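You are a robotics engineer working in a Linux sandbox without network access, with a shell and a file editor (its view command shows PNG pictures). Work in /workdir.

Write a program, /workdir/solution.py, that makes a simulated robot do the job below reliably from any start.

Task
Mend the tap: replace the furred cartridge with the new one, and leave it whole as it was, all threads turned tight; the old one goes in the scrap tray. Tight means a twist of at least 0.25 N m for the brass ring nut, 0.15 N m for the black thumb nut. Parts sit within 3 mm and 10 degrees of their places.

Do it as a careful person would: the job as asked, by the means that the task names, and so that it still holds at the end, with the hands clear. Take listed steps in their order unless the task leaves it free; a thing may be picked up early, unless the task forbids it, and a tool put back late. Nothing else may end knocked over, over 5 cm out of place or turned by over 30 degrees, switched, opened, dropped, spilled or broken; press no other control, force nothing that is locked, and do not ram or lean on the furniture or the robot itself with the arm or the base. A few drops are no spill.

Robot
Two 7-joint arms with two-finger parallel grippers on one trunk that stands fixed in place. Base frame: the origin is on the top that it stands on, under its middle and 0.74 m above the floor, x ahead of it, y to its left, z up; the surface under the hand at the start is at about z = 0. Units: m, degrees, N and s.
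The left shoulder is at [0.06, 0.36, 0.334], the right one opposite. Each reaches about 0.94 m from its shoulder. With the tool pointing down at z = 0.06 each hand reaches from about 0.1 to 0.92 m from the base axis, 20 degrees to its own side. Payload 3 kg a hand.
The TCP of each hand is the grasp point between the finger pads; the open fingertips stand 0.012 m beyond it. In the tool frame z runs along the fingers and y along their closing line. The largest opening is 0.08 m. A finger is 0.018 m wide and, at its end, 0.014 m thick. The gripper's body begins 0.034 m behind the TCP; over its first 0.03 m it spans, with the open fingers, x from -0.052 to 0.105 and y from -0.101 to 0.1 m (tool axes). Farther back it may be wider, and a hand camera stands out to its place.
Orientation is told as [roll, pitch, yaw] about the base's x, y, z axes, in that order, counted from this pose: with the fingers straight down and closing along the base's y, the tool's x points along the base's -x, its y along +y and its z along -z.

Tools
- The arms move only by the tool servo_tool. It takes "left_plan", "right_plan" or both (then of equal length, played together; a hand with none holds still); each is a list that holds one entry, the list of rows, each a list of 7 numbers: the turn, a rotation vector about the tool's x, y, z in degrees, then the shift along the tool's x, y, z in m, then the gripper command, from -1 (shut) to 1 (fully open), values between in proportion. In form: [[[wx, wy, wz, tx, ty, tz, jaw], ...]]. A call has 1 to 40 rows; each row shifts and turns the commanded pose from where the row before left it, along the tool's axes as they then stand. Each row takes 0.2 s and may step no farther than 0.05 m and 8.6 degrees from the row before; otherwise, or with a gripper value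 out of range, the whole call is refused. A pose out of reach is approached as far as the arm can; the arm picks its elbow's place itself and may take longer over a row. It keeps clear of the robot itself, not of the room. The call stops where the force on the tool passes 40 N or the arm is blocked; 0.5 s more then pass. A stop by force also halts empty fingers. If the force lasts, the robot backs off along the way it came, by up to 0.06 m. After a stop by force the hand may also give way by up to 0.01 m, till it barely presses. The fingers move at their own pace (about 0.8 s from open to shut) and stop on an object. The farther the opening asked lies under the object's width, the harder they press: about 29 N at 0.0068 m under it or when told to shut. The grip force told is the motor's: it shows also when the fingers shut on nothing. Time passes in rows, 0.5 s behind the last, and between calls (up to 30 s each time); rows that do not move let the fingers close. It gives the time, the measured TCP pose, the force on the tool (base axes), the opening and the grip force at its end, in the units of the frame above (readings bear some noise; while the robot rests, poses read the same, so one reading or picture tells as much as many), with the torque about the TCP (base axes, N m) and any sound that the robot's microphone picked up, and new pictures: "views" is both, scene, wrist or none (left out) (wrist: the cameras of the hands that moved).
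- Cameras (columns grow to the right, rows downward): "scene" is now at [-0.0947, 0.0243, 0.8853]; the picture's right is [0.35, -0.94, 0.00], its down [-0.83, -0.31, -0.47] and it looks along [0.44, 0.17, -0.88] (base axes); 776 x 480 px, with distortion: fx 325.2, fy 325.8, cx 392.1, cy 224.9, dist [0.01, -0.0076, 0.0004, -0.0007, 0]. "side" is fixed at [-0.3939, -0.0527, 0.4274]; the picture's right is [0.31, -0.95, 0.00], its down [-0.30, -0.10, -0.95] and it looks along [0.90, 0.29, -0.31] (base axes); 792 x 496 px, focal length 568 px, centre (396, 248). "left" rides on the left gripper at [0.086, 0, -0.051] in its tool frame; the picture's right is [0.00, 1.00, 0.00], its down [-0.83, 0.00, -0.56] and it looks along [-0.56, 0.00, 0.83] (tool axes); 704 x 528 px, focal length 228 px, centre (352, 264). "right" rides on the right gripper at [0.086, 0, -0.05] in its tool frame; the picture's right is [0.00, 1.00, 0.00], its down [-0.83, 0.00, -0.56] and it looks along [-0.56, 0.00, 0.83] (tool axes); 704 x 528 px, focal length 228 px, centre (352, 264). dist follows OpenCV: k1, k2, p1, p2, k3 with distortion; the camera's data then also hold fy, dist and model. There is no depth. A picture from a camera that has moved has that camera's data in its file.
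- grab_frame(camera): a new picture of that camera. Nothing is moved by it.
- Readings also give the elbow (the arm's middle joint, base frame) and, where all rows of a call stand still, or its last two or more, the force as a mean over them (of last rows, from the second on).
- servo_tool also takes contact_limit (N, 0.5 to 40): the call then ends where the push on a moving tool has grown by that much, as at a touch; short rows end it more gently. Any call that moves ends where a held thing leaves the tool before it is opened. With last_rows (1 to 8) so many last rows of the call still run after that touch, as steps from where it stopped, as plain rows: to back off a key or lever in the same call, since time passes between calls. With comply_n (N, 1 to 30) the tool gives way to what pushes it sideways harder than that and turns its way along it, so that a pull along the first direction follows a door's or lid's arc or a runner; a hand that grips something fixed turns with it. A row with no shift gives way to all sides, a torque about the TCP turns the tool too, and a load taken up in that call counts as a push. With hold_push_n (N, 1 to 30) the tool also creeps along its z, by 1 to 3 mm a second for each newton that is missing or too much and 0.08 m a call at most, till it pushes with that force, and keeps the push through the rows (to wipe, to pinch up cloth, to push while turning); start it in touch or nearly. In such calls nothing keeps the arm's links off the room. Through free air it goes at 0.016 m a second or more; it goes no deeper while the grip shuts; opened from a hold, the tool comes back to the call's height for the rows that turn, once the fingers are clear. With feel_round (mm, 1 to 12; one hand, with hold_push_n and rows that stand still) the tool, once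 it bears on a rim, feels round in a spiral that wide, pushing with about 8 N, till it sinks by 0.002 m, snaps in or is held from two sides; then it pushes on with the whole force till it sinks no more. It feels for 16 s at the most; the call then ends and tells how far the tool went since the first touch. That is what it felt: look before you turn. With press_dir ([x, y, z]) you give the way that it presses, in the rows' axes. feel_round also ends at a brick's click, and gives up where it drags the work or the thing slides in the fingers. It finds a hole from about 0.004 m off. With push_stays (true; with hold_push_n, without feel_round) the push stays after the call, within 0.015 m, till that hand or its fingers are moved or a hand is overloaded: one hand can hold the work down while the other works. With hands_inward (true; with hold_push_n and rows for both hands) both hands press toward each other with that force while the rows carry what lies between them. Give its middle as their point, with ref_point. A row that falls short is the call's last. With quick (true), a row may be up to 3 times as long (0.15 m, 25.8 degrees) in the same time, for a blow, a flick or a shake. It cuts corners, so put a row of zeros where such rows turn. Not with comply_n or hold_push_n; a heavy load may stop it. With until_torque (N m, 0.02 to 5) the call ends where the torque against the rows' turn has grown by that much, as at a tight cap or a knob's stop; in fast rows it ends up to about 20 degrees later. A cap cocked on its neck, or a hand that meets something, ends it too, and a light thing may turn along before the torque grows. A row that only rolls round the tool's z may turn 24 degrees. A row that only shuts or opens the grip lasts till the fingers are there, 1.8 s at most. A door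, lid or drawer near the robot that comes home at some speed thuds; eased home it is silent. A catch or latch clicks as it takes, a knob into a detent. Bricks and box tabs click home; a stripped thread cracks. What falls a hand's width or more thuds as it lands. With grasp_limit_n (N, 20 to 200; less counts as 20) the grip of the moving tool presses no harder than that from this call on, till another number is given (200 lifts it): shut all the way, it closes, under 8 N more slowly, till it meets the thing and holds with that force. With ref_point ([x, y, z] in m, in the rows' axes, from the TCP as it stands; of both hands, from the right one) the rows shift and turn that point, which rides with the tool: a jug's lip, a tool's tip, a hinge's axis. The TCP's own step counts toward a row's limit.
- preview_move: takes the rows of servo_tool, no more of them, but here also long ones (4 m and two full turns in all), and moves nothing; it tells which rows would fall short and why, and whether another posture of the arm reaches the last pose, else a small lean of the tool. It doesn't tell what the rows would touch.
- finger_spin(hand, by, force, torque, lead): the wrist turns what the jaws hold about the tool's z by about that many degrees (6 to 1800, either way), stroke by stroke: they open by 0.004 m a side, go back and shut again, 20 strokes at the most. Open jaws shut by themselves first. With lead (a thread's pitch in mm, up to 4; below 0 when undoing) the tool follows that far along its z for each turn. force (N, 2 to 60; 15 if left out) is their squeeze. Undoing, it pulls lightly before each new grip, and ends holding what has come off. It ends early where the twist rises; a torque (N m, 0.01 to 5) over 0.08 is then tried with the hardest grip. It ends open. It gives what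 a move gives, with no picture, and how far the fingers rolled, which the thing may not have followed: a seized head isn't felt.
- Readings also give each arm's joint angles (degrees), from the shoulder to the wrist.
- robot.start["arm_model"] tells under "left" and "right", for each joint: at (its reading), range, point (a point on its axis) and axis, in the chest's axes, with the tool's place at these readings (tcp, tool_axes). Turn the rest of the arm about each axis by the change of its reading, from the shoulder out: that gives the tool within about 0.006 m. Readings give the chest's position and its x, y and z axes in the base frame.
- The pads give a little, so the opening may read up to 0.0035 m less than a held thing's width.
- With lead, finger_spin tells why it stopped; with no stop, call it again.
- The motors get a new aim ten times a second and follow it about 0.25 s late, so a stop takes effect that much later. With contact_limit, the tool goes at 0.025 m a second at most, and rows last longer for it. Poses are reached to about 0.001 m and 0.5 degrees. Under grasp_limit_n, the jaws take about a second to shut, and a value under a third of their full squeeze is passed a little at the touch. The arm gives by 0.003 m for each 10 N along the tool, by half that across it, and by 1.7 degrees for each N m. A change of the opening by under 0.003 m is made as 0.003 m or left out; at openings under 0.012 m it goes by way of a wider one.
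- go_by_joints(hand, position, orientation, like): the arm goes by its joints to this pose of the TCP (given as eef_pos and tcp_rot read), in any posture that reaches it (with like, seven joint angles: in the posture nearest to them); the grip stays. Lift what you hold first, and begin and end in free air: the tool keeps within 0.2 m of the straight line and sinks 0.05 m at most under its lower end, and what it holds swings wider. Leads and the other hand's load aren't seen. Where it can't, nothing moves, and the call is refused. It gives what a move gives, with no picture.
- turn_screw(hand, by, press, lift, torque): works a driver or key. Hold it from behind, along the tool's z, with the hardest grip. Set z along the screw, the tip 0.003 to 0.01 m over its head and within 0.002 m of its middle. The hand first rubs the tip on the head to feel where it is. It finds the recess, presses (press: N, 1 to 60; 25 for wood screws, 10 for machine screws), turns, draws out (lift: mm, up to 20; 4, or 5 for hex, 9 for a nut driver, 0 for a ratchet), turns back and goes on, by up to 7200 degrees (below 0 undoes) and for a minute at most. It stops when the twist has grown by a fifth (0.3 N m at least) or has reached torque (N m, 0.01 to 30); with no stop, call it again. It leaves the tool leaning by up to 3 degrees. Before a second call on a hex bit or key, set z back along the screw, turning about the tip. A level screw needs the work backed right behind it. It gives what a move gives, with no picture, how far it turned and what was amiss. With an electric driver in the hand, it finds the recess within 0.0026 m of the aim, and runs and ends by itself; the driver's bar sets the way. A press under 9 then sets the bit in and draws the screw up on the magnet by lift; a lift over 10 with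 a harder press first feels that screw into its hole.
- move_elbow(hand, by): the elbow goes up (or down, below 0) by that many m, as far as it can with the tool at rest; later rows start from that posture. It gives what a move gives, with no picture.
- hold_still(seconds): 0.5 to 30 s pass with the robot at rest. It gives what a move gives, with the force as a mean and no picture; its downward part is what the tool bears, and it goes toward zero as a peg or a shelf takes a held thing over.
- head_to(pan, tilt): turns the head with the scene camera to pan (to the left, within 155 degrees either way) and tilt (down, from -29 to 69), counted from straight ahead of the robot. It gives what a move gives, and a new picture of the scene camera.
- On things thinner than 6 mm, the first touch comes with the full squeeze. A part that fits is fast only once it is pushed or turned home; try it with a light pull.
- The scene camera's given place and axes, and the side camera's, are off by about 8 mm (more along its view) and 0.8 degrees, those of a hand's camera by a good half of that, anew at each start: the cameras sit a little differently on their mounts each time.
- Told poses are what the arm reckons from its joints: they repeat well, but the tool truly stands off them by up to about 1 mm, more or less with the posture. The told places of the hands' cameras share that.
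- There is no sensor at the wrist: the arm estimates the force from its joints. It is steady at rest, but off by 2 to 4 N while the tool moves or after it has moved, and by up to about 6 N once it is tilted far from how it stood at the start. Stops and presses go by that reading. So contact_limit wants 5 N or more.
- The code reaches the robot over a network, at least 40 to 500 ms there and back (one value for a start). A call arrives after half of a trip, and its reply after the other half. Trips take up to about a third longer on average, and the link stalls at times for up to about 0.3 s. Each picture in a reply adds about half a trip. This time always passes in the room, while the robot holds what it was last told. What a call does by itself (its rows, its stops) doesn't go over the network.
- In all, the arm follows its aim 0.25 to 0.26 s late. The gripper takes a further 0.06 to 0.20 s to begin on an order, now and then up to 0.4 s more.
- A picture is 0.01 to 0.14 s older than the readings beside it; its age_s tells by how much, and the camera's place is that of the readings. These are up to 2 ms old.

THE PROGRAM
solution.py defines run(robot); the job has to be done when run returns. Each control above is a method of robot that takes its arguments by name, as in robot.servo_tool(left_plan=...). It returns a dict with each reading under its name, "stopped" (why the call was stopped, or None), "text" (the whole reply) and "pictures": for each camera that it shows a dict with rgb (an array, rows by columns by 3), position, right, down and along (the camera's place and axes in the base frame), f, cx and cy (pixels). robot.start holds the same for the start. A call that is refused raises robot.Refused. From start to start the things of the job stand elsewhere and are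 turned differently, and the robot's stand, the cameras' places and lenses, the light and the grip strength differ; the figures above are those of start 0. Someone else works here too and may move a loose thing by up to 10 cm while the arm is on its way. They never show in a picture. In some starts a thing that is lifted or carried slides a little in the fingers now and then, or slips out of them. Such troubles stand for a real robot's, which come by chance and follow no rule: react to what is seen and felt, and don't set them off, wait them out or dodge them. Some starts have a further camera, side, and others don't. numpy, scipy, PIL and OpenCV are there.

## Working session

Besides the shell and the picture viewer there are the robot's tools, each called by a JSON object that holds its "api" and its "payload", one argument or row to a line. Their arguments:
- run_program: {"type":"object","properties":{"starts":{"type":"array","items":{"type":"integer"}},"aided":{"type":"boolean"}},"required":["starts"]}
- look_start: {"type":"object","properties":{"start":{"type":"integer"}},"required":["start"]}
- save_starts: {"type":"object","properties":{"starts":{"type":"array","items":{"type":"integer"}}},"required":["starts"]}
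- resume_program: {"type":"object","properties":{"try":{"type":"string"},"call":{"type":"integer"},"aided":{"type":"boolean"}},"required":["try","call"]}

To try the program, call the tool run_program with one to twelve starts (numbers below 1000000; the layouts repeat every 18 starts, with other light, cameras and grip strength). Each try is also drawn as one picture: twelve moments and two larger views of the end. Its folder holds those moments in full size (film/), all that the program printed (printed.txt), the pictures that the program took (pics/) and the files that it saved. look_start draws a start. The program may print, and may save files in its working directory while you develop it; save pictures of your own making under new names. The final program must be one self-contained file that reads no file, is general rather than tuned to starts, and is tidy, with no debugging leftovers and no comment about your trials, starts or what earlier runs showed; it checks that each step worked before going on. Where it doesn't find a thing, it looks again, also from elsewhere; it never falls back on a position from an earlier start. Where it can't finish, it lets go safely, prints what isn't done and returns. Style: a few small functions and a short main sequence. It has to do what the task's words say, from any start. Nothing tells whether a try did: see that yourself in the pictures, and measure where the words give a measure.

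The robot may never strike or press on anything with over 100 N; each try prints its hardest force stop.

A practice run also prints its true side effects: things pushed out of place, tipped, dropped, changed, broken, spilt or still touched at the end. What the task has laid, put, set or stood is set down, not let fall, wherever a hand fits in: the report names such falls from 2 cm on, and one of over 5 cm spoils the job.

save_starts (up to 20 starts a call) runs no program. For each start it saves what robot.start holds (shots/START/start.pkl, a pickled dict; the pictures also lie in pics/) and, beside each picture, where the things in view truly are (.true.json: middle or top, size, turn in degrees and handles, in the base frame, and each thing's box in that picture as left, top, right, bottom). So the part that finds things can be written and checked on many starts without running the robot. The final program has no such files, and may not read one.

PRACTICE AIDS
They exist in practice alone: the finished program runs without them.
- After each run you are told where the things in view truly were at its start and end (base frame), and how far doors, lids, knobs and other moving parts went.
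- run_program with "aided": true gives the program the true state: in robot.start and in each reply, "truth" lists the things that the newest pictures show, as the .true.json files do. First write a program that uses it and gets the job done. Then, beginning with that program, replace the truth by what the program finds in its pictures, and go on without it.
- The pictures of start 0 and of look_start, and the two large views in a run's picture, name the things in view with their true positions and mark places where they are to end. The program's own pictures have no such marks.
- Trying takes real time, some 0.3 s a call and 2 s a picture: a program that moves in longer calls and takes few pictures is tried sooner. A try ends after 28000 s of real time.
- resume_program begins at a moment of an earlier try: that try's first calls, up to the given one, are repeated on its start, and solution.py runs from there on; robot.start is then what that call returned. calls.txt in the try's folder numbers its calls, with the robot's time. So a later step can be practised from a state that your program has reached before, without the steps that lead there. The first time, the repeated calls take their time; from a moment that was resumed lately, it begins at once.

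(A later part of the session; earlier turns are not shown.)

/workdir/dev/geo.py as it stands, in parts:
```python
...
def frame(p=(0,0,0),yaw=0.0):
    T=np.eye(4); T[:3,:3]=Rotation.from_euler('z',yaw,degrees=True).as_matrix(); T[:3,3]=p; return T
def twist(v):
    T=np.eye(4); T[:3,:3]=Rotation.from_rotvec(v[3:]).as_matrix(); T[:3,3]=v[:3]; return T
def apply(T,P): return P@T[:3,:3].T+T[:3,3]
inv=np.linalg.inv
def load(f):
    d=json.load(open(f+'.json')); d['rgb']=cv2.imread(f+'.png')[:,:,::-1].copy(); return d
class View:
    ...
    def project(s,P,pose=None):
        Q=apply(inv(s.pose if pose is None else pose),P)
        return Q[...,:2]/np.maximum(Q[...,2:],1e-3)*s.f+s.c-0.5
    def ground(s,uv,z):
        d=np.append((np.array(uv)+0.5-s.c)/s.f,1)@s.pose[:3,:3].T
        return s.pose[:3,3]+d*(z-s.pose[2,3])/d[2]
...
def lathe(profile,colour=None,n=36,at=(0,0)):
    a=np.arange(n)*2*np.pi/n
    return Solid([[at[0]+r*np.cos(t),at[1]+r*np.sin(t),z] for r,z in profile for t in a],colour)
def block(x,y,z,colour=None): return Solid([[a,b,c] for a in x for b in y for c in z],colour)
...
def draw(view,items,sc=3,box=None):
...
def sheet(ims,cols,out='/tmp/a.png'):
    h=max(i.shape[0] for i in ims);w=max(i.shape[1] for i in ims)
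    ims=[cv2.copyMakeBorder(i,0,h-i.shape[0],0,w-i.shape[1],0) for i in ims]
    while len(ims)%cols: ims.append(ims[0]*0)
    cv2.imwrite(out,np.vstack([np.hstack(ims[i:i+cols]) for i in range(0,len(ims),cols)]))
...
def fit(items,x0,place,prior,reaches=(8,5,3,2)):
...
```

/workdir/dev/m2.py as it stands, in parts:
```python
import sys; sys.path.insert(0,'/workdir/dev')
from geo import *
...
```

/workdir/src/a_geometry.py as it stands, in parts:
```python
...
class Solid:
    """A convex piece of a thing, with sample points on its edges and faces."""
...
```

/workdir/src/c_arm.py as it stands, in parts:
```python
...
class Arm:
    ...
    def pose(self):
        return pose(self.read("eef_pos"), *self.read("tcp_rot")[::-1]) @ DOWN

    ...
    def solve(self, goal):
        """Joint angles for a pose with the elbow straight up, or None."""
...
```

View /tmp/a.png

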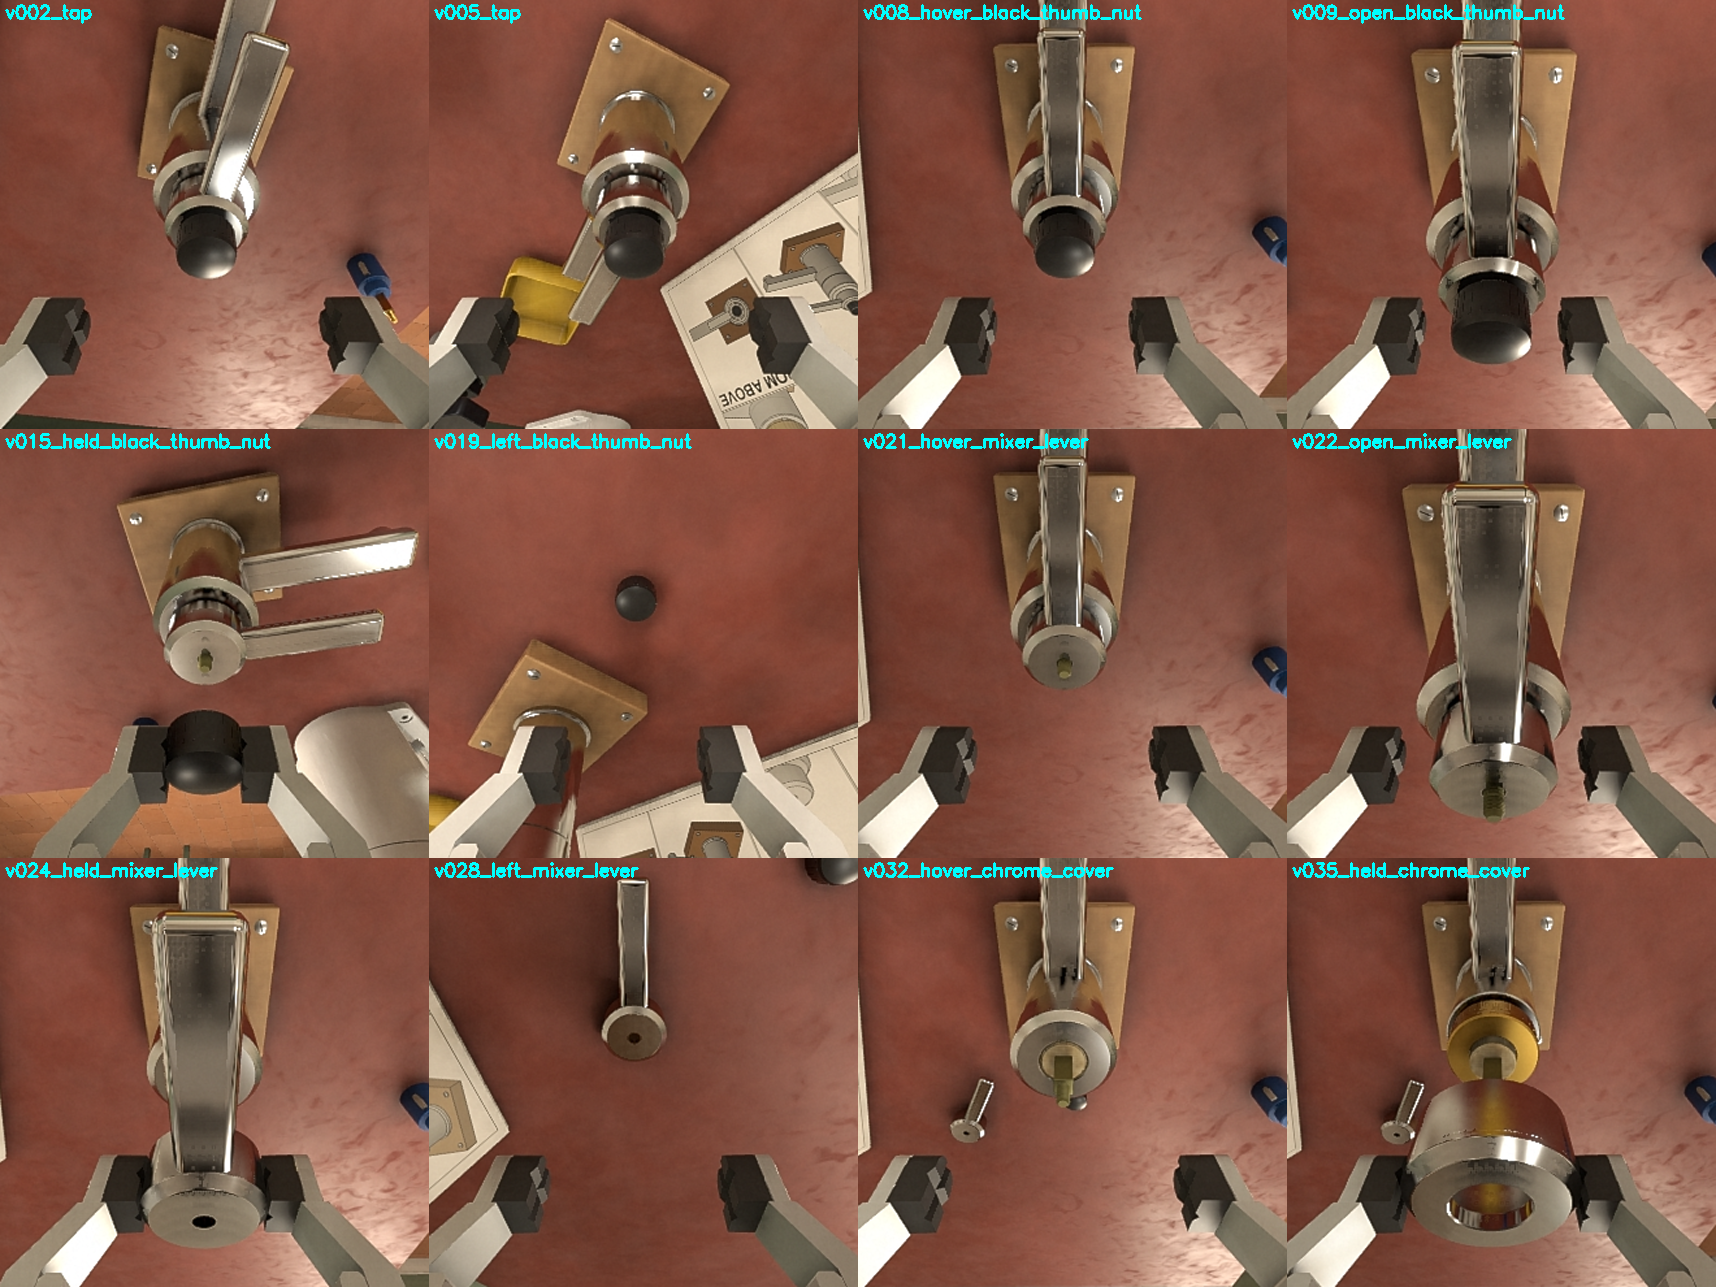

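View /tmp/b.png

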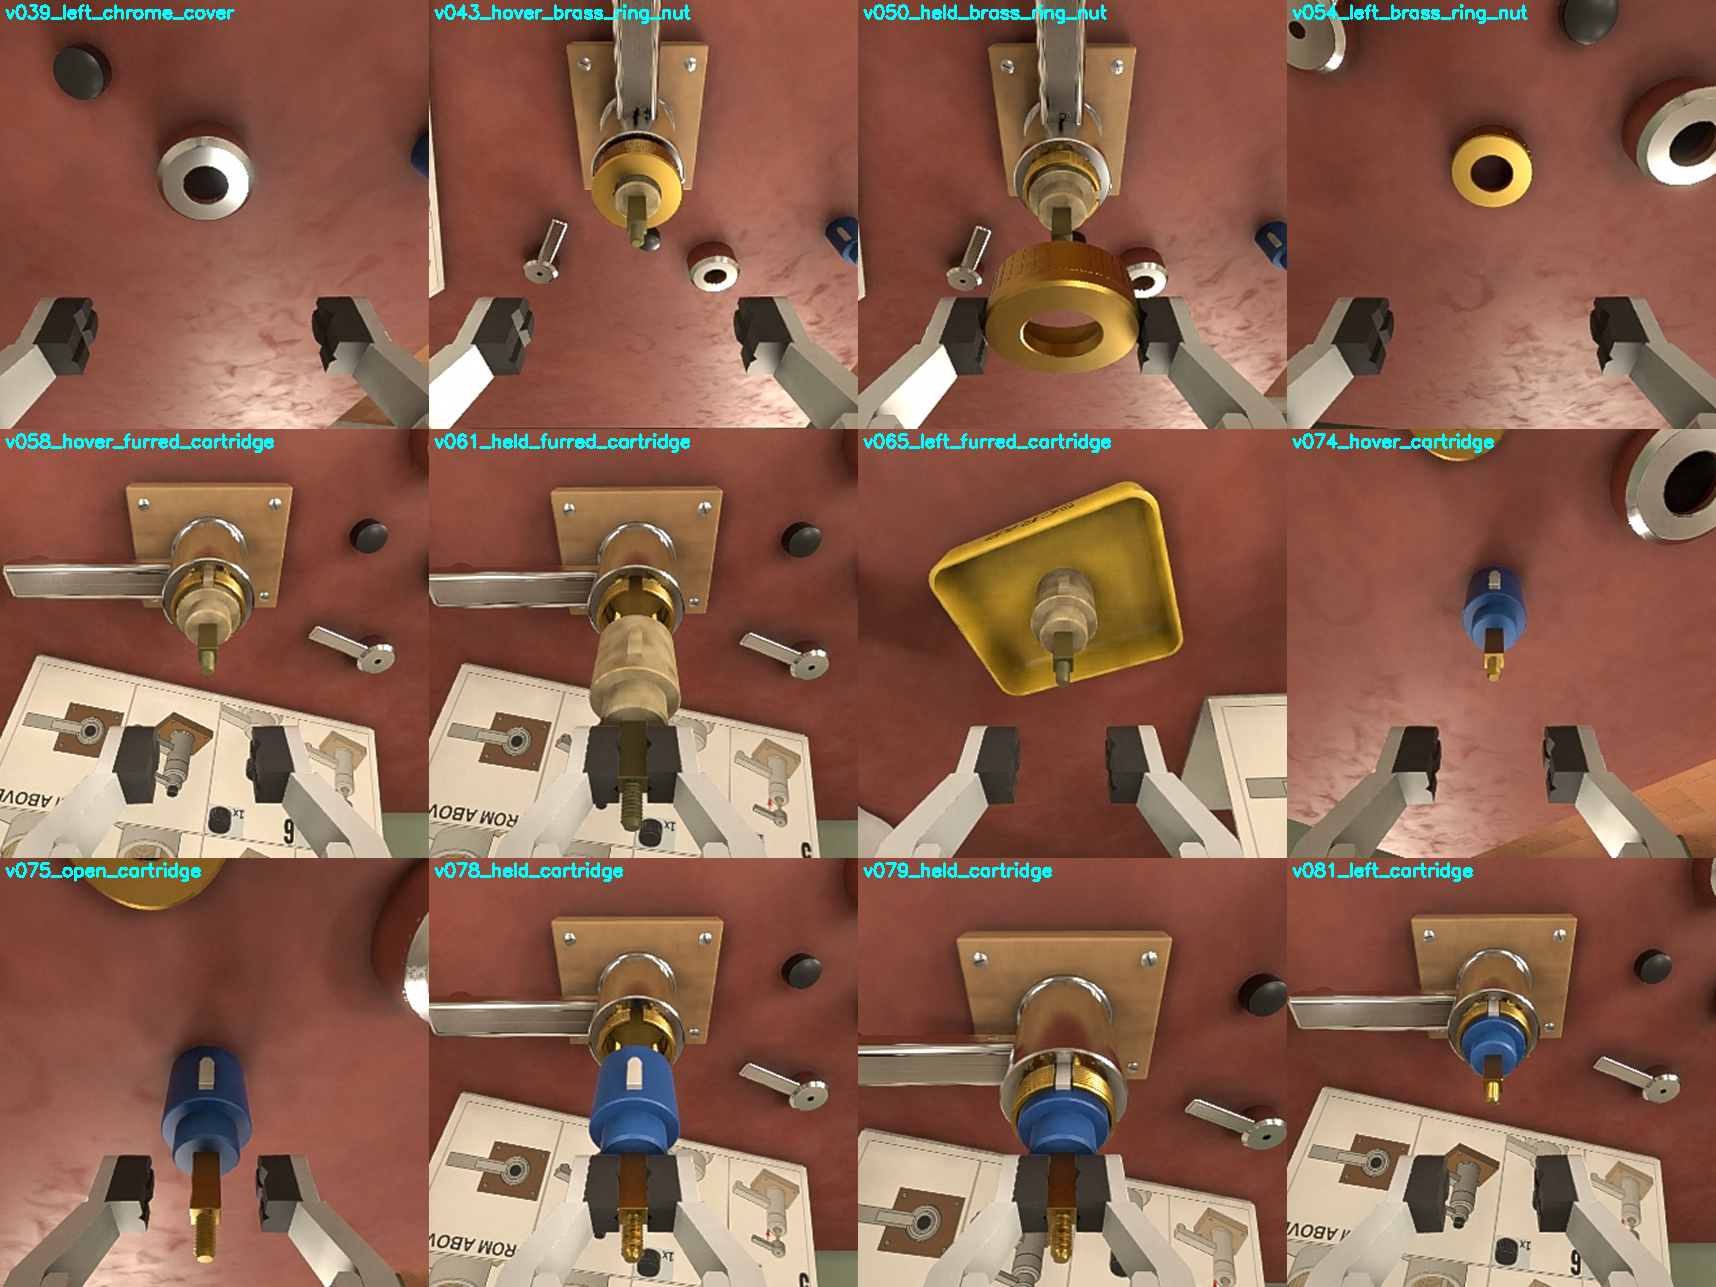

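```bash
cd /workdir && python -c "import mujoco" 2>&1 | tail -1; python - <<'E'
import json,glob,numpy as np
for n in range(0,18,2):
    print(n,[ (c,round(d['f'],1),d.get('fy'),d['cx'],d['cy'],d.get('dist')) for c in ('scene','left','right') for d in [json.load(open(f'/workdir/shots/{n}/pics/000_{c}.json'))]])
d=json.load(open('/workdir/runs/015_start7/v024_held_mixer_lever.json'))
print({k:v for k,v in d.items() if k not in('truth','tool','grasp')}); 
for t in d['truth']: print(t)
E
for s in 0 1 4 15; do echo == $s; grep -B2 -A3 RETRY runs/015_start$s/printed.txt | cut -c1-210; done
```

```text
0 [('scene', 325.2, 325.8, 392.1, 224.9, [0.01, -0.0076, 0.0004, -0.0007, 0]), ('left', 228.1, None, 352.0, 264.0, None), ('right', 228.1, None, 352.0, 264.0, None)]
2 [('scene', 402.0, 402.7, 392.1, 224.9, [0.01, -0.0076, 0.0004, -0.0007, 0]), ('left', 228.1, None, 352.0, 264.0, None), ('right', 228.1, None, 352.0, 264.0, None)]
4 [('scene', 314.7, 315.3, 392.1, 224.9, [0.01, -0.0076, 0.0004, -0.0007, 0]), ('left', 228.1, None, 352.0, 264.0, None), ('right', 228.1, None, 352.0, 264.0, None)]
6 [('scene', 372.9, 373.5, 392.1, 224.9, [0.01, -0.0076, 0.0004, -0.0007, 0]), ('left', 228.1, None, 352.0, 264.0, None), ('right', 228.1, None, 352.0, 264.0, None)]
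8 [('scene', 395.5, 396.1, 392.1, 224.9, [0.01, -0.0076, 0.0004, -0.0007, 0]), ('left', 228.1, None, 352.0, 264.0, None), ('right', 228.1, None, 352.0, 264.0, None)]
10 [('scene', 356.1, 356.7, 392.1, 224.9, [0.01, -0.0076, 0.0004, -0.0007, 0]), ('left', 228.1, None, 352.0, 264.0, None), ('right', 228.1, None, 352.0, 264.0, None)]
12 [('scene', 402.6, 403.3, 392.1, 224.9, [0.01, -0.0076, 0.0004, -0.0007, 0]), ('left', 228.1, None, 352.0, 264.0, None), ('right', 228.1, None, 352.0, 264.0, None)]
14 [('scene', 409.1, 409.8, 392.1, 224.9, [0.01, -0.0076, 0.0004, -0.0007, 0]), ('left', 228.1, None, 352.0, 264.0, None), ('right', 228.1, None, 352.0, 264.0, None)]
16 [('scene', 340.1, 340.7, 392.1, 224.9, [0.01, -0.0076, 0.0004, -0.0007, 0]), ('left', 228.1, None, 352.0, 264.0, None), ('right', 228.1, None, 352.0, 264.0, None)]
{'position': [0.3138, 0.1866, 0.2371], 'right': [-0.708, 0.7062, 0.0061], 'down': [0.5883, 0.5851, 0.558], 'along': [0.3905, 0.3987, -0.8298], 'f': 228.1, 'cx': 352.0, 'cy': 264.0, 'age_s': 0.103, 'gap': 0.0374, 'load': 'mixer lever'}
{'name': 'cartridge', 'centre': [0.304, 0.49, 0.04], 'size': [0.035, 0.038, 0.079], 'yaw': 7.0, 'tilt': 0, 'foot_top_z': [0.0, 0.079]}
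{'name': 'mixer lever', 'centre': [0.353, 0.226, 0.183], 'size': [0.099, 0.038, 0.021], 'yaw': -135.0, 'tilt': 0, 'foot_top_z': [0.172, 0.194]}
{'name': 'chrome cover', 'centre': [0.375, 0.247, 0.112], 'size': [0.055, 0.055, 0.028], 'yaw': -135.0, 'tilt': 0, 'foot_top_z': [0.098, 0.126]}
{'name': 'black thumb nut', 'centre': [0.459, 0.347, 0.009], 'size': [0.025, 0.025, 0.017], 'yaw': 80.0, 'tilt': 0, 'foot_top_z': [0.0, 0.017]}
{'name': 'mixer scrap', 'top': [0.184, 0.071, 0.004], 'size': [0.114, 0.094], 'yaw': -135.0}
{'name': 'leaflet', 'centre': [0.558, 0.044, 0.133], 'size': [0.42, 0.193, 0.265], 'yaw': -153.0, 'tilt': 0, 'foot_top_z': [0.0, 0.265]}
{'name': 'scrap tray', 'centre': [0.184, 0.071, 0.015], 'size': [0.12, 0.1, 0.03], 'yaw': -135.0, 'tilt': 0, 'foot_top_z': [0.0, 0.03]}
== 0
grip mixer lever       t 880 [456.7 498.9  14.1] y -20 F [0.0, -0.8, 0.2] gap 0.0374 q [-29  24   6 149 -17   8 -26]  []
lifted                 t 884 [456.6 498.6 121.2] y -20 F [-0.3, -0.4, -1.7] gap 0.0374 q [-36   3  17 153  -2  24 -38]  []
RETRY the mixer lever slipped out
retry                  t 888 [455.3 444.  214.1] y  -8 F [0.4, 1.0, -0.6] gap 0.0 q [-32 -15  21 154   8  40 -25] ng left the tool; the commanded pose is now the measured one ['heard: thud']
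   lost at {'name': 'mixer lever', 'centre': [0.42, 0.525, 0.011], 'size': [0.099, 0.038, 0.021], 'yaw': 174.0, 'tilt': 180, 'foot_top_z': [0.0, 0.021]}
GIVE UP mixer lever tilted {'name': 'mixer lever', 'centre': [0.42, 0.525, 0.011], 'size': [0.099, 0.038, 0.021], 'yaw': 174.0, 'tilt': 180, 'foot_top_z': [0.0, 0.021]}
== 1
grip mixer lever       t 252 [374.  247.2 142.9] y  45 F [-4.7, 2.5, 0.4] gap 0.0375 q [-50 -59  84 162  73  63  16]  []
lifted                 t 254 [374.1 246.9 186. ] y  45 F [-0.9, 1.0, -4.3] gap 0.0375 q [-46 -62  74 161  66  68  19]  []
RETRY the mixer lever slipped out
retry                  t 257 [374.  247.2 210.8] y  45 F [-1.1, 1.5, -1.6] gap 0.0 q [-44 -64  69 160  62  72  20] ng left the tool; the commanded pose is now the measured one ['heard: thud']
   lost at {'name': 'mixer lever', 'centre': [0.349, 0.144, 0.015], 'size': [0.099, 0.038, 0.021], 'yaw': 27.0, 'tilt': 90, 'foot_top_z': [-0.011, 0.041]}
GIVE UP mixer lever tilted {'name': 'mixer lever', 'centre': [0.349, 0.144, 0.015], 'size': [0.099, 0.038, 0.021], 'yaw': 27.0, 'tilt': 90, 'foot_top_z': [-0.011, 0.041]}
== 4
     ([0.375, 0.247, 0.12], -114.0, 0)
MOVED brass ring nut [0.375 0.247 0.102] [0.375 0.247 0.112]
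RETRY the brass ring nut slipped out
retry                  t 499 [375.2 247.5 182.6] y  66 F [1.0, 0.4, -1.5] gap 0.0054 q [-111   35  122  164  -44   45  117] ng left the tool; the commanded pose is now the measured one []
   lost at {'name': 'brass ring nut', 'centre': [0.375, 0.247, 0.115], 'size': [0.048, 0.048, 0.017], 'yaw': -115.0, 'tilt': 0, 'foot_top_z': [0.106, 0.123]}
down                   t 541 [375.5 247.3 124.7] y  45 F [1.2, 1.4, -0.4] gap 0.0698 q [-95  27 102 164 -53  34 101]  []
--
grip brass ring nut    t 992 [516.9 418.2  16.7] y  20 F [2.6, 1.1, 0.4] gap 0.0486 q [-64  41  47 136 -68  31  59]  []
lifted                 t 995 [516.8 417.6 119.3] y  20 F [2.1, 1.4, 0.2] gap 0.0435 q [-82  29  70 142 -49  38  47]  ['heard: thud']
RETRY the brass ring nut slipped out
retry                  t 996 [517.1 417.7 121.5] y  20 F [2.2, 0.8, -0.6] gap 0.0 q [-83  29  70 142 -48  38  46] ng left the tool; the commanded pose is now the measured one []
   lost at {'name': 'brass ring nut', 'centre': [0.522, 0.423, 0.009], 'size': [0.048, 0.048, 0.017], 'yaw': -94.0, 'tilt': 0, 'foot_top_z': [0.0, 0.017]}
grasp brass ring nut 20 0 0.04
--
down                   t1237 [424.9 466.5  14.2] y  40 F [2.4, 1.3, -2.0] gap 0.064 q [-62  28  32 150 -66  15  72]  []
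grip mixer lever       t1240 [424.9 466.4  14. ] y  40 F [2.0, 2.4, -0.7] gap 0.0374 q [-62  28  32 150 -65  16  72]  []
RETRY the mixer lever slipped out
retry                  t1242 [425.8 466.4  65.5] y  40 F [0.9, 1.0, -1.1] gap 0.0 q [-75  17  49 155 -45  19  56] ng left the tool; the commanded pose is now the measured one []
   lost at {'name': 'mixer lever', 'centre': [0.394, 0.474, 0.011], 'size': [0.099, 0.038, 0.021], 'yaw': -165.0, 'tilt': 0, 'foot_top_z': [0.0, 0.021]}
grasp mixer lever 180 0 0.57
--
down                   t1338 [459.2 346.9  14.5] y -99 F [1.4, 1.4, 0.1] gap 0.0506 q [-72  48  58 145 -84  40 -41]  []
grip black thumb nut   t1340 [459.2 347.   14.2] y -99 F [1.6, 1.0, -0.4] gap 0.0234 q [-72  48  58 145 -84  40 -41]  []
RETRY the black thumb nut slipped out
retry                  t1344 [458.6 346.8 119.6] y -99 F [1.4, 0.6, -1.3] gap 0.0 q [-92  40  84 151 -64  46 -53] ng left the tool; the commanded pose is now the measured one ['heard: thud']
   lost at {'name': 'black thumb nut', 'centre': [0.445, 0.333, 0.009], 'size': [0.025, 0.025, 0.017], 'yaw': 62.0, 'tilt': 0, 'foot_top_z': [0.0, 0.017]}
grasp black thumb nut 200 0 0.06
== 15
grip mixer lever       t 226 [ 317.7 -190.9  143.3] y 135 F [-1.2, 0.2, -1.0] gap 0.0372 q [ 54 -20 -26 172 -19  27 -89]  []
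lifted                 t 228 [ 317.5 -190.9  187. ] y 135 F [-0.4, 0.6, -3.0] gap 0.0372 q [ 52 -30 -24 171 -19  39 -88]  []
RETRY the mixer lever slipped out
retry                  t 241 [223.2  69.9  38.8] y 160 F [-0.2, 0.8, -0.7] gap 0.0133 q [ 77  22  -6 143   8  15 -96] ng left the tool; the commanded pose is now the measured one []
   lost at {'name': 'mixer lever', 'centre': [0.254, 0.06, 0.011], 'size': [0.099, 0.038, 0.021], 'yaw': -21.0, 'tilt': 0, 'foot_top_z': [0.0, 0.021]}
down                   t 329 [ 318.7 -191.8  124.1] y 135 F [0.9, 1.6, 0.5] gap 0.077 q [   5  -15   35  172   23   23 -118]  []
```

```bash
cd /workdir && cat > dev/hough.py <<'E'
"""Calibrate each start's mount on the plate, then gather edge evidence for circles (r, z) of each part."""
import sys,glob,pickle; sys.path.insert(0,'/workdir/dev')
from geo import *
plate=[block((-.06,.06),(-.05,.05),(0,.018))]
hide=[lathe([(.03,.018),(.03,.17)]),block((0,.145),(-.015,.015),(.04,.075)),block((0,.085),(-.012,.012),(.13,.15))]
import geo
old=geo.outline
M={}
for s in (7,4,15,0,12,14):
    F=[f[:-4] for f in sorted(glob.glob(f'/workdir/runs/015_start{s}/v*png')) if '_tap' in f or 'hover_black' in f or '_spin' in f]
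    V=[View(load(f)) for f in F]
    k=[t for t in V[0].pic['truth'] if t['name']=='black thumb nut'][0]
    geo.outline=lambda m,eye,h=(): old(m,eye,hide)
    x,q=fit([(v,plate) for v in V],[0]*9,lambda x,i:(frame([k['centre'][0]+x[6],k['centre'][1]+x[7],0],k['yaw']+x[8]),twist(x[:6])),np.array([.004]*3+[.008]*3+[.01,.01,5]),(6,4,3,2,2))
    print(s,len(V),(x[:3]*1000).round(1),np.degrees(x[3:6]).round(2),(x[6:8]*1000).round(2),x[8].round(2),np.mean(q).round(2))
    M[s]=(twist(x[:6]),frame([k['centre'][0]+x[6],k['centre'][1]+x[7],0],k['yaw']+x[8]))
pickle.dump(M,open('/tmp/mounts.pkl','wb'))
E
python dev/hough.py; cat > dev/hough2.py <<'E'
import sys,glob,pickle; sys.path.insert(0,'/workdir/dev')
from geo import *
M=pickle.load(open('/tmp/mounts.pkl','rb'))
def hough(items,rs,zs):
    H=np.zeros((len(zs),len(rs))); a=np.radians(np.arange(0,360,5))
    for v,T in items:
        gx,gy=[cv2.Sobel(v.img,-1,*d,ksize=3)/8 for d in((1,0),(0,1))]
        for i,z in enumerate(zs):
            P=np.stack([rs[:,None]*np.cos(a),rs[:,None]*np.sin(a),z+0*rs[:,None]*a],-1)
            uv=v.project(apply(T,P)).astype(np.float32); d=np.roll(uv,1,1)-np.roll(uv,-1,1); d/=np.linalg.norm(d,axis=2,keepdims=True)
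            g=cv2.remap(gx,uv,None,1)*d[...,1:]-cv2.remap(gy,uv,None,1)*d[...,:1]
            H[i]+=np.sqrt(np.minimum(np.linalg.norm(g,axis=2),.5)).mean(1)
    return H/len(items)
def stage(s,tags,lo=0,hi=999):
    F=[f[:-4] for f in sorted(glob.glob(f'/workdir/runs/015_start{s}/v*png')) if any(t in f for t in tags) and lo<=int(f.split('/')[-1][1:4])<=hi]
    V=[View(load(f)) for f in F]
    for v in V: v.pose=v.told@M[s][0]
    return [(v,M[s][1]) for v in V]
rs=np.arange(2,34,.25)/1000; zs=np.arange(172,90,-.25)/1000
sets=[stage(7,['_tap','hover_black','open_black'],0,9)+stage(4,['_tap'],0,7)+stage(15,['_tap'],0,7),
 stage(7,['hover_mixer','open_mixer','held_black','hover_black'],15,22)+stage(7,['left_mixer'],109,109),
 stage(7,['hover_chrome','open_chrome','shut_chrome'],32,34)+stage(7,['left_chrome'],101,101),
 stage(7,['hover_brass','open_brass'],43,44)+stage(7,['spin_brass','left_brass'],92,93),
 stage(7,['hover_furred','open_furred'],58,59)+stage(7,['cartridge'],79,81)]
ims=[]
for it in sets:
    H=hough(it,rs,zs); print(len(it))
    pk=(H==cv2.dilate(H,np.ones((7,7))))&(H>np.percentile(H,85))
    print(sorted([(round(float(H[i,j]),2),round(rs[j]*1000,2),round(zs[i]*1000,2)) for i,j in zip(*np.nonzero(pk))],reverse=True)[:12])
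    im=cv2.resize(cv2.applyColorMap(cv2.normalize(H,None,0,255,cv2.NORM_MINMAX).astype(np.uint8),cv2.COLORMAP_INFERNO),None,fx=2.5,fy=2.5)
    for z in range(90,172,10): cv2.putText(im,str(z),(0,int((172-z)*10)),0,.4,(255,255,255))
    ims.append(im)
sheet(ims,5)
E
python dev/hough2.py | sed 's/np.float64//g'
```

```text
7 26 [ 1.4 -0.6 -0.5] [-0.15  0.11  0.09] [-0.21  0.73] 0.06 nan
4 29 [ 1.2 -3.1 -1.8] [-0.09 -0.06 -0.08] [-0.4   0.62] 0.11 0.86
15 19 [-1.4  0.3  2. ] [-0.17 -0.35 -0.26] [0.21 0.03] 0.27 0.9
0 18 [-1.4  2.3 -0.2] [ 0.16  0.28 -1.32] [0.12 0.53] 1.08 0.84
12 14 [6.9 3.7 9.3] [ 0.39 -4.14  5.6 ] [0.15 0.41] -6.54 0.89
14 14 [-1.2 -1.6  2.4] [-0.07  1.1  -1.94] [-0.3   0.18] 1.8 0.89
19
[(0.49, (12.0), (164.0)), (0.48, (16.0), (149.75)), (0.47, (19.25), (146.5)), (0.44, (3.25), (97.5)), (0.44, (2.5), (99.5)), (0.43, (28.0), (121.25)), (0.43, (24.0), (125.75)), (0.42, (2.5), (95.25)), (0.41, (4.75), (123.0)), (0.4, (6.25), (121.0)), (0.4, (2.5), (109.25)), (0.39, (3.75), (112.0))]
6
[(0.32, (2.25), (146.5)), (0.29, (19.25), (146.0)), (0.28, (11.25), (109.75)), (0.27, (28.0), (121.0)), (0.27, (9.75), (102.25)), (0.27, (9.25), (110.5)), (0.27, (9.0), (103.5)), (0.27, (3.0), (151.25)), (0.26, (24.0), (125.25)), (0.26, (16.25), (149.0)), (0.26, (15.75), (92.25)), (0.26, (15.5), (93.25))]
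4
[(0.53, (13.0), (125.0)), (0.49, (24.0), (125.25)), (0.45, (28.0), (121.25)), (0.45, (2.5), (153.25)), (0.4, (2.75), (151.5)), (0.4, (2.75), (145.0)), (0.4, (2.5), (146.0)), (0.39, (3.0), (148.75)), (0.38, (4.5), (144.75)), (0.37, (4.75), (124.5)), (0.35, (5.75), (111.0)), (0.33, (5.0), (133.25))]
4
[(0.48, (24.75), (117.0)), (0.45, (23.5), (118.0)), (0.45, (12.0), (124.0)), (0.44, (2.75), (154.25)), (0.43, (26.5), (97.5)), (0.42, (13.0), (118.0)), (0.41, (2.5), (151.0)), (0.41, (2.0), (95.75)), (0.4, (24.25), (93.25)), (0.4, (24.25), (91.0)), (0.4, (2.5), (152.0)), (0.39, (25.0), (102.0))]
5
[(0.47, (19.25), (108.0)), (0.47, (17.5), (112.5)), (0.46, (27.75), (96.5)), (0.45, (26.75), (98.0)), (0.45, (3.0), (155.0)), (0.44, (2.0), (143.75)), (0.43, (2.75), (148.75)), (0.42, (4.5), (146.0)), (0.42, (4.25), (147.0)), (0.42, (2.75), (153.0)), (0.42, (2.0), (156.25)), (0.41, (21.0), (98.25))]/workdir/dev/geo.py:93: RuntimeWarning: Mean of empty slice.
  return x,[float(((np.abs(m[4])<1)*m[3]).mean().round(2)) for m in M]
numpy/_core/_methods.py:144: RuntimeWarning: invalid value encountered in scalar divide
  ret = ret.dtype.type(ret / rcount)
```

View /tmp/a.png

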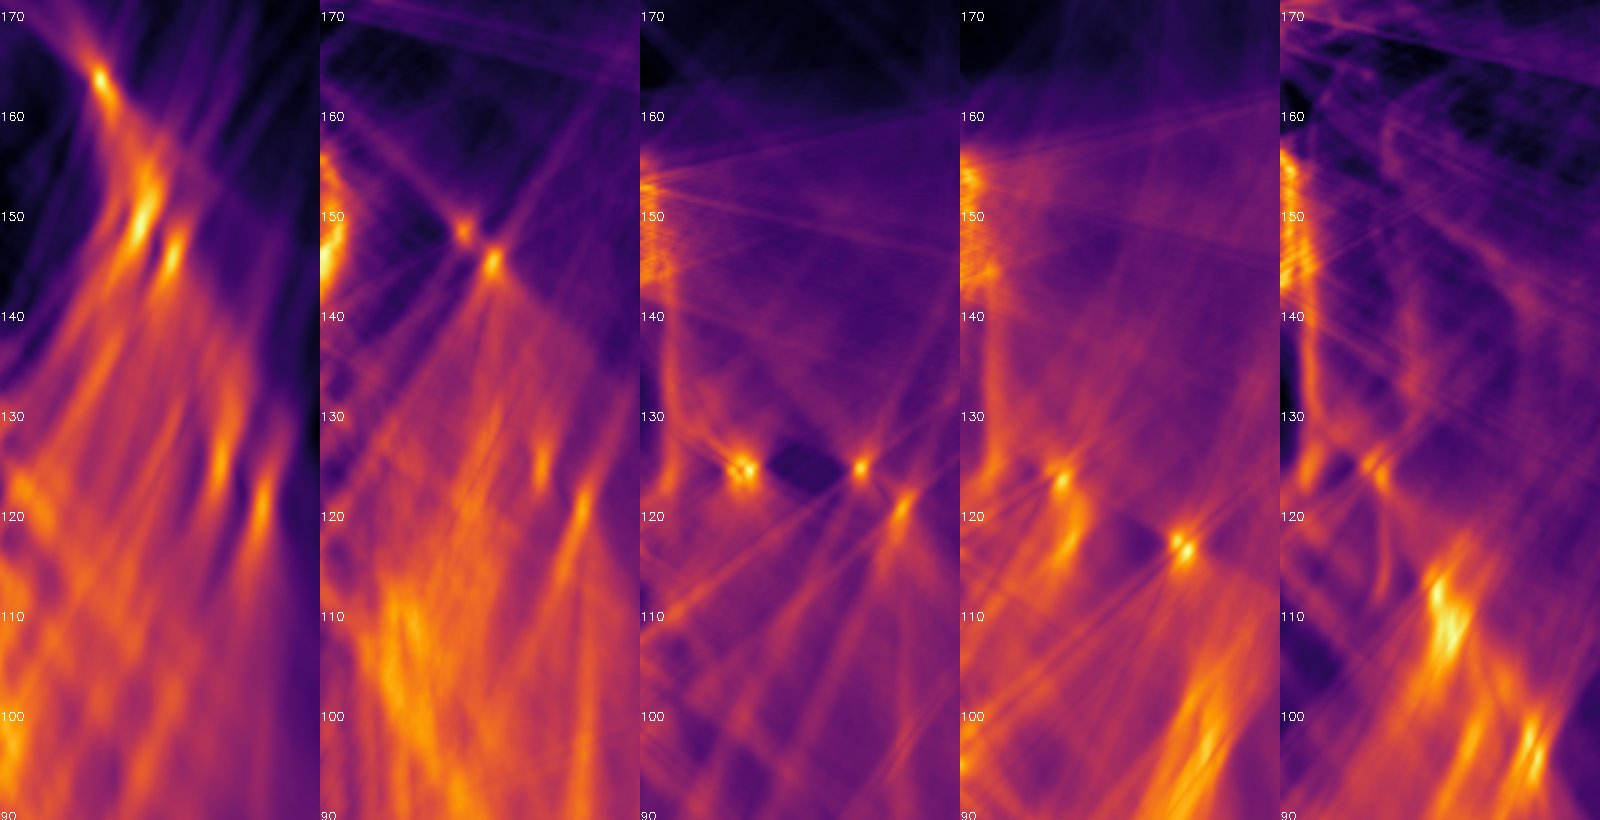

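```bash
cd /workdir && cat > dev/ov.py <<'E'
import sys,glob,pickle; sys.path.insert(0,'/workdir/dev')
from geo import *
M=pickle.load(open('/tmp/mounts.pkl','rb'))
mm=lambda *a:[tuple(x/1000 for x in p) for p in a]
L=lambda *p,**k:lathe(mm(*p),**k); B=lambda *p:block(*mm(*p))
def V(s,n):
    v=View(load(glob.glob(f'/workdir/runs/015_start{s}/v{n:03d}*png')[0][:-4])); v.pose=v.told@M[s][0]; return v
def tri(s,obs):
    A=np.zeros((3,3));b=np.zeros(3)
    for n,uv in obs:
        v=V(s,n); o=v.pose[:3,3]; d=v.ground(uv,0)-o; d/=np.linalg.norm(d); P=np.eye(3)-np.outer(d,d); A+=P;b+=P@o
    return apply(inv(M[s][1]),np.linalg.solve(A,b))*1000
E
cat > /tmp/o.py <<'E'
import sys; sys.path.insert(0,'/workdir/dev')
from ov import *
T=M[7][1]
tap=[B((-60,60),(-50,50),(0,18)),L((27.5,18),(27.5,98)),B((0,140),(-12,12),(48,63))]
knob=[L((12.3,150),(12.3,163),(11.3,165),(7,166.5),(2,167))]
lever=[L((19,129),(19,147),(16,150)),B((0,80),(-8,8),(137,145))]
cover=[L((27.7,98),(27.7,122),(24,126))]
ims=[draw(V(7,n),[(tap+knob+lever+cover,T)],3.2,b) for n,b in [(2,(270,70,450,340)),(4,(200,130,480,350)),(9,(270,60,450,400)),(7,(180,130,460,350))]]
sheet(ims,2)
E
python /tmp/o.py
```

```text
(no output)
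```

View /tmp/a.png

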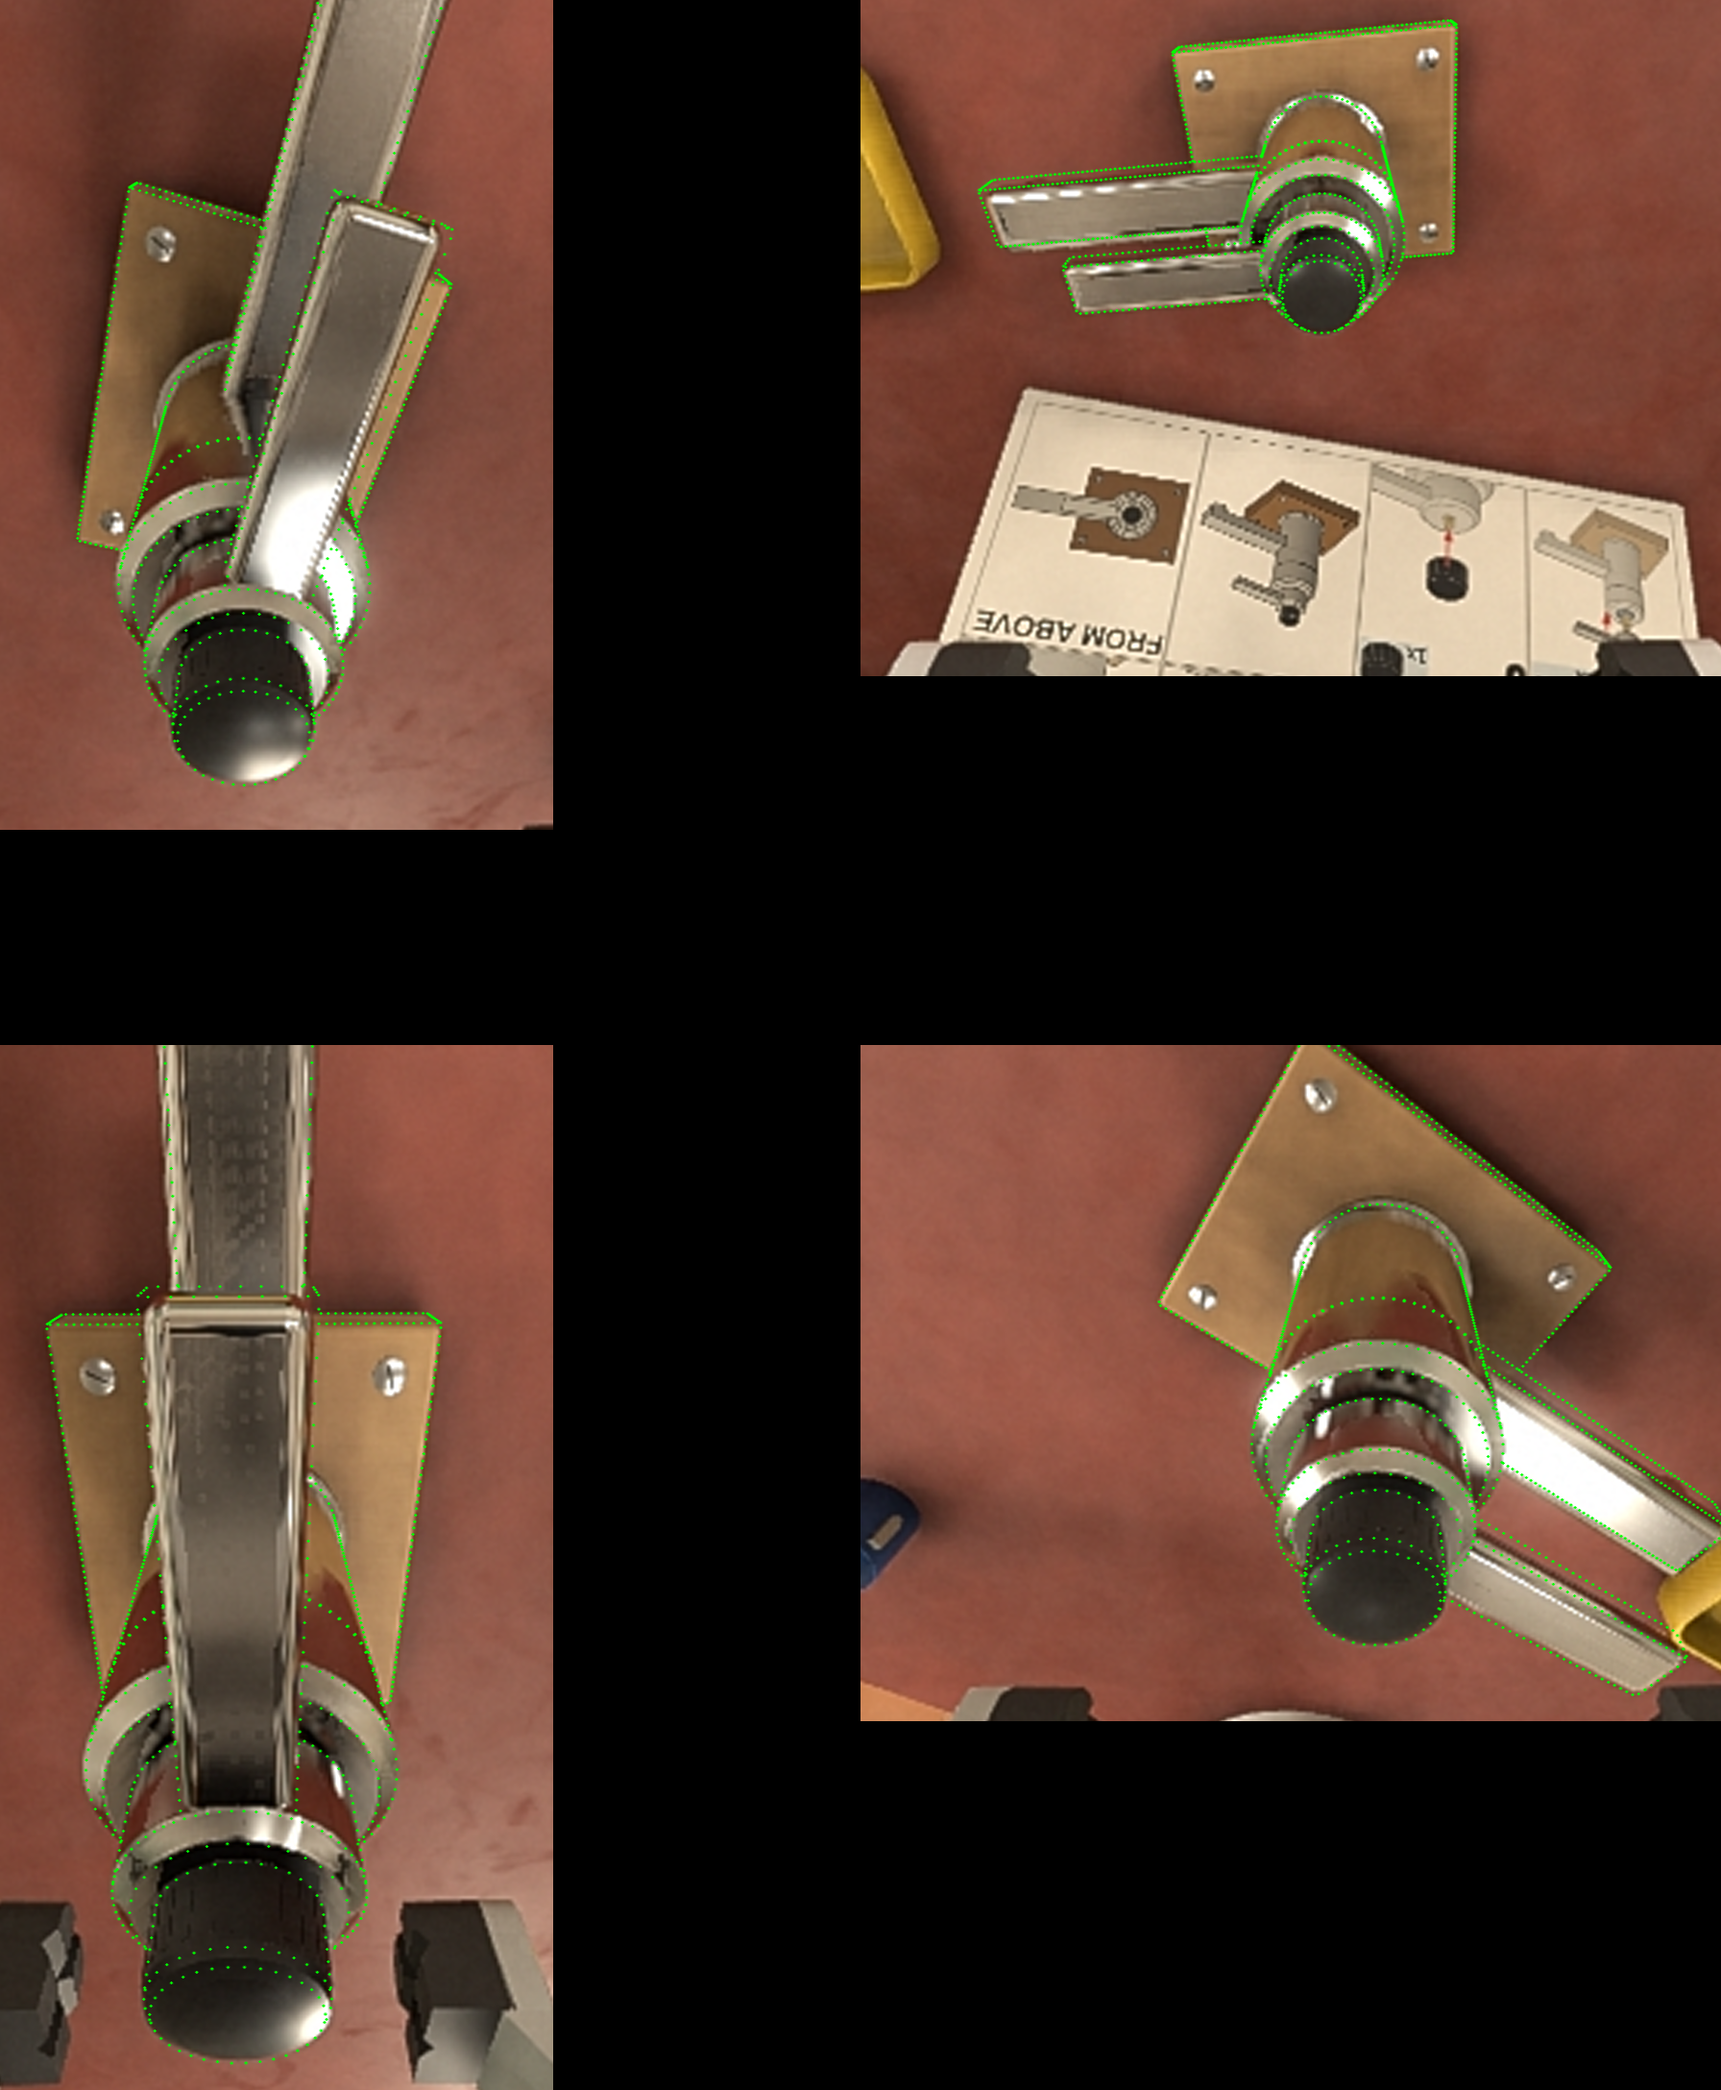

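```bash
cd /workdir && cat > /tmp/o.py <<'E'
import sys; sys.path.insert(0,'/workdir/dev')
from ov import *
T=M[7][1]
cart=[L((16.5,0),(17.5,1),(17.5,34),(15.5,36)),L((12,36),(12,46),(11,47)),B((-2.5,2.5),(-20.5,-16),(14,32)),B((-4.5,4.5),(-4.5,4.5),(47,66)),L((3,66),(3,78),(2,79))]
ring=[L((24.5,0),(24.5,15.5),(23.5,16.5)),L((13,16.4),(13,16.6))]
def fing(g): return [Solid(np.array([(x,s*(g/2+y),z) for x in(-9,9) for y,z in((0,12),(14,12),(0,-10),(14,-10))])/1000) for s in(1,-1)]
def held(n,m):
    v=V(7,n); Tt=np.array(v.pic['tool']); 
    x,q=fit([(v,m)],[0]*6,lambda x,i:(Tt@np.array(v.pic['grasp'])@twist(x),M[7][0]),np.array([.002]*3+[.02]*3),(4,3,2))
    print((x[:3]*1000).round(1),np.degrees(x[3:]).round(1),q)
    return v,[(m,Tt@np.array(v.pic['grasp'])@twist(x))]
def table(n,m,name,off):
    v=V(7,n); t=[t for t in v.pic['truth'] if t['name']==name][0]; T0=frame((*t['centre'][:2],0),t['yaw'])@frame(off)
    x,q=fit([(v,m)],[0]*3,lambda x,i:(T0@frame((x[0],x[1],0),x[2]),M[7][0]),np.array([.002]*2+[2]),(4,3,2)); print(x.round(4),q)
    return v,[(m,T0@frame((x[0],x[1],0),x[2])),(fing(v.pic['gap']*1000),np.array(v.pic['tool']))]
ims=[draw(*table(75,cart,'cartridge',(0,.0015,0)),3,(270,240,430,440)),draw(*held(77,cart),3,(270,240,430,440)),draw(*held(85,ring),3,(270,240,430,440))]
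sheet(ims,3)
E
python /tmp/o.py
```

```text
[-0.0005  0.0001  0.0282] [0.6700000166893005]
[-0.   0.5 -1.4] [-1.2  0.2 -1.4] [0.6399999856948853]
[-0.7  0.  -0.1] [-0.  -0.1  0.8] [0.8600000143051147]
```

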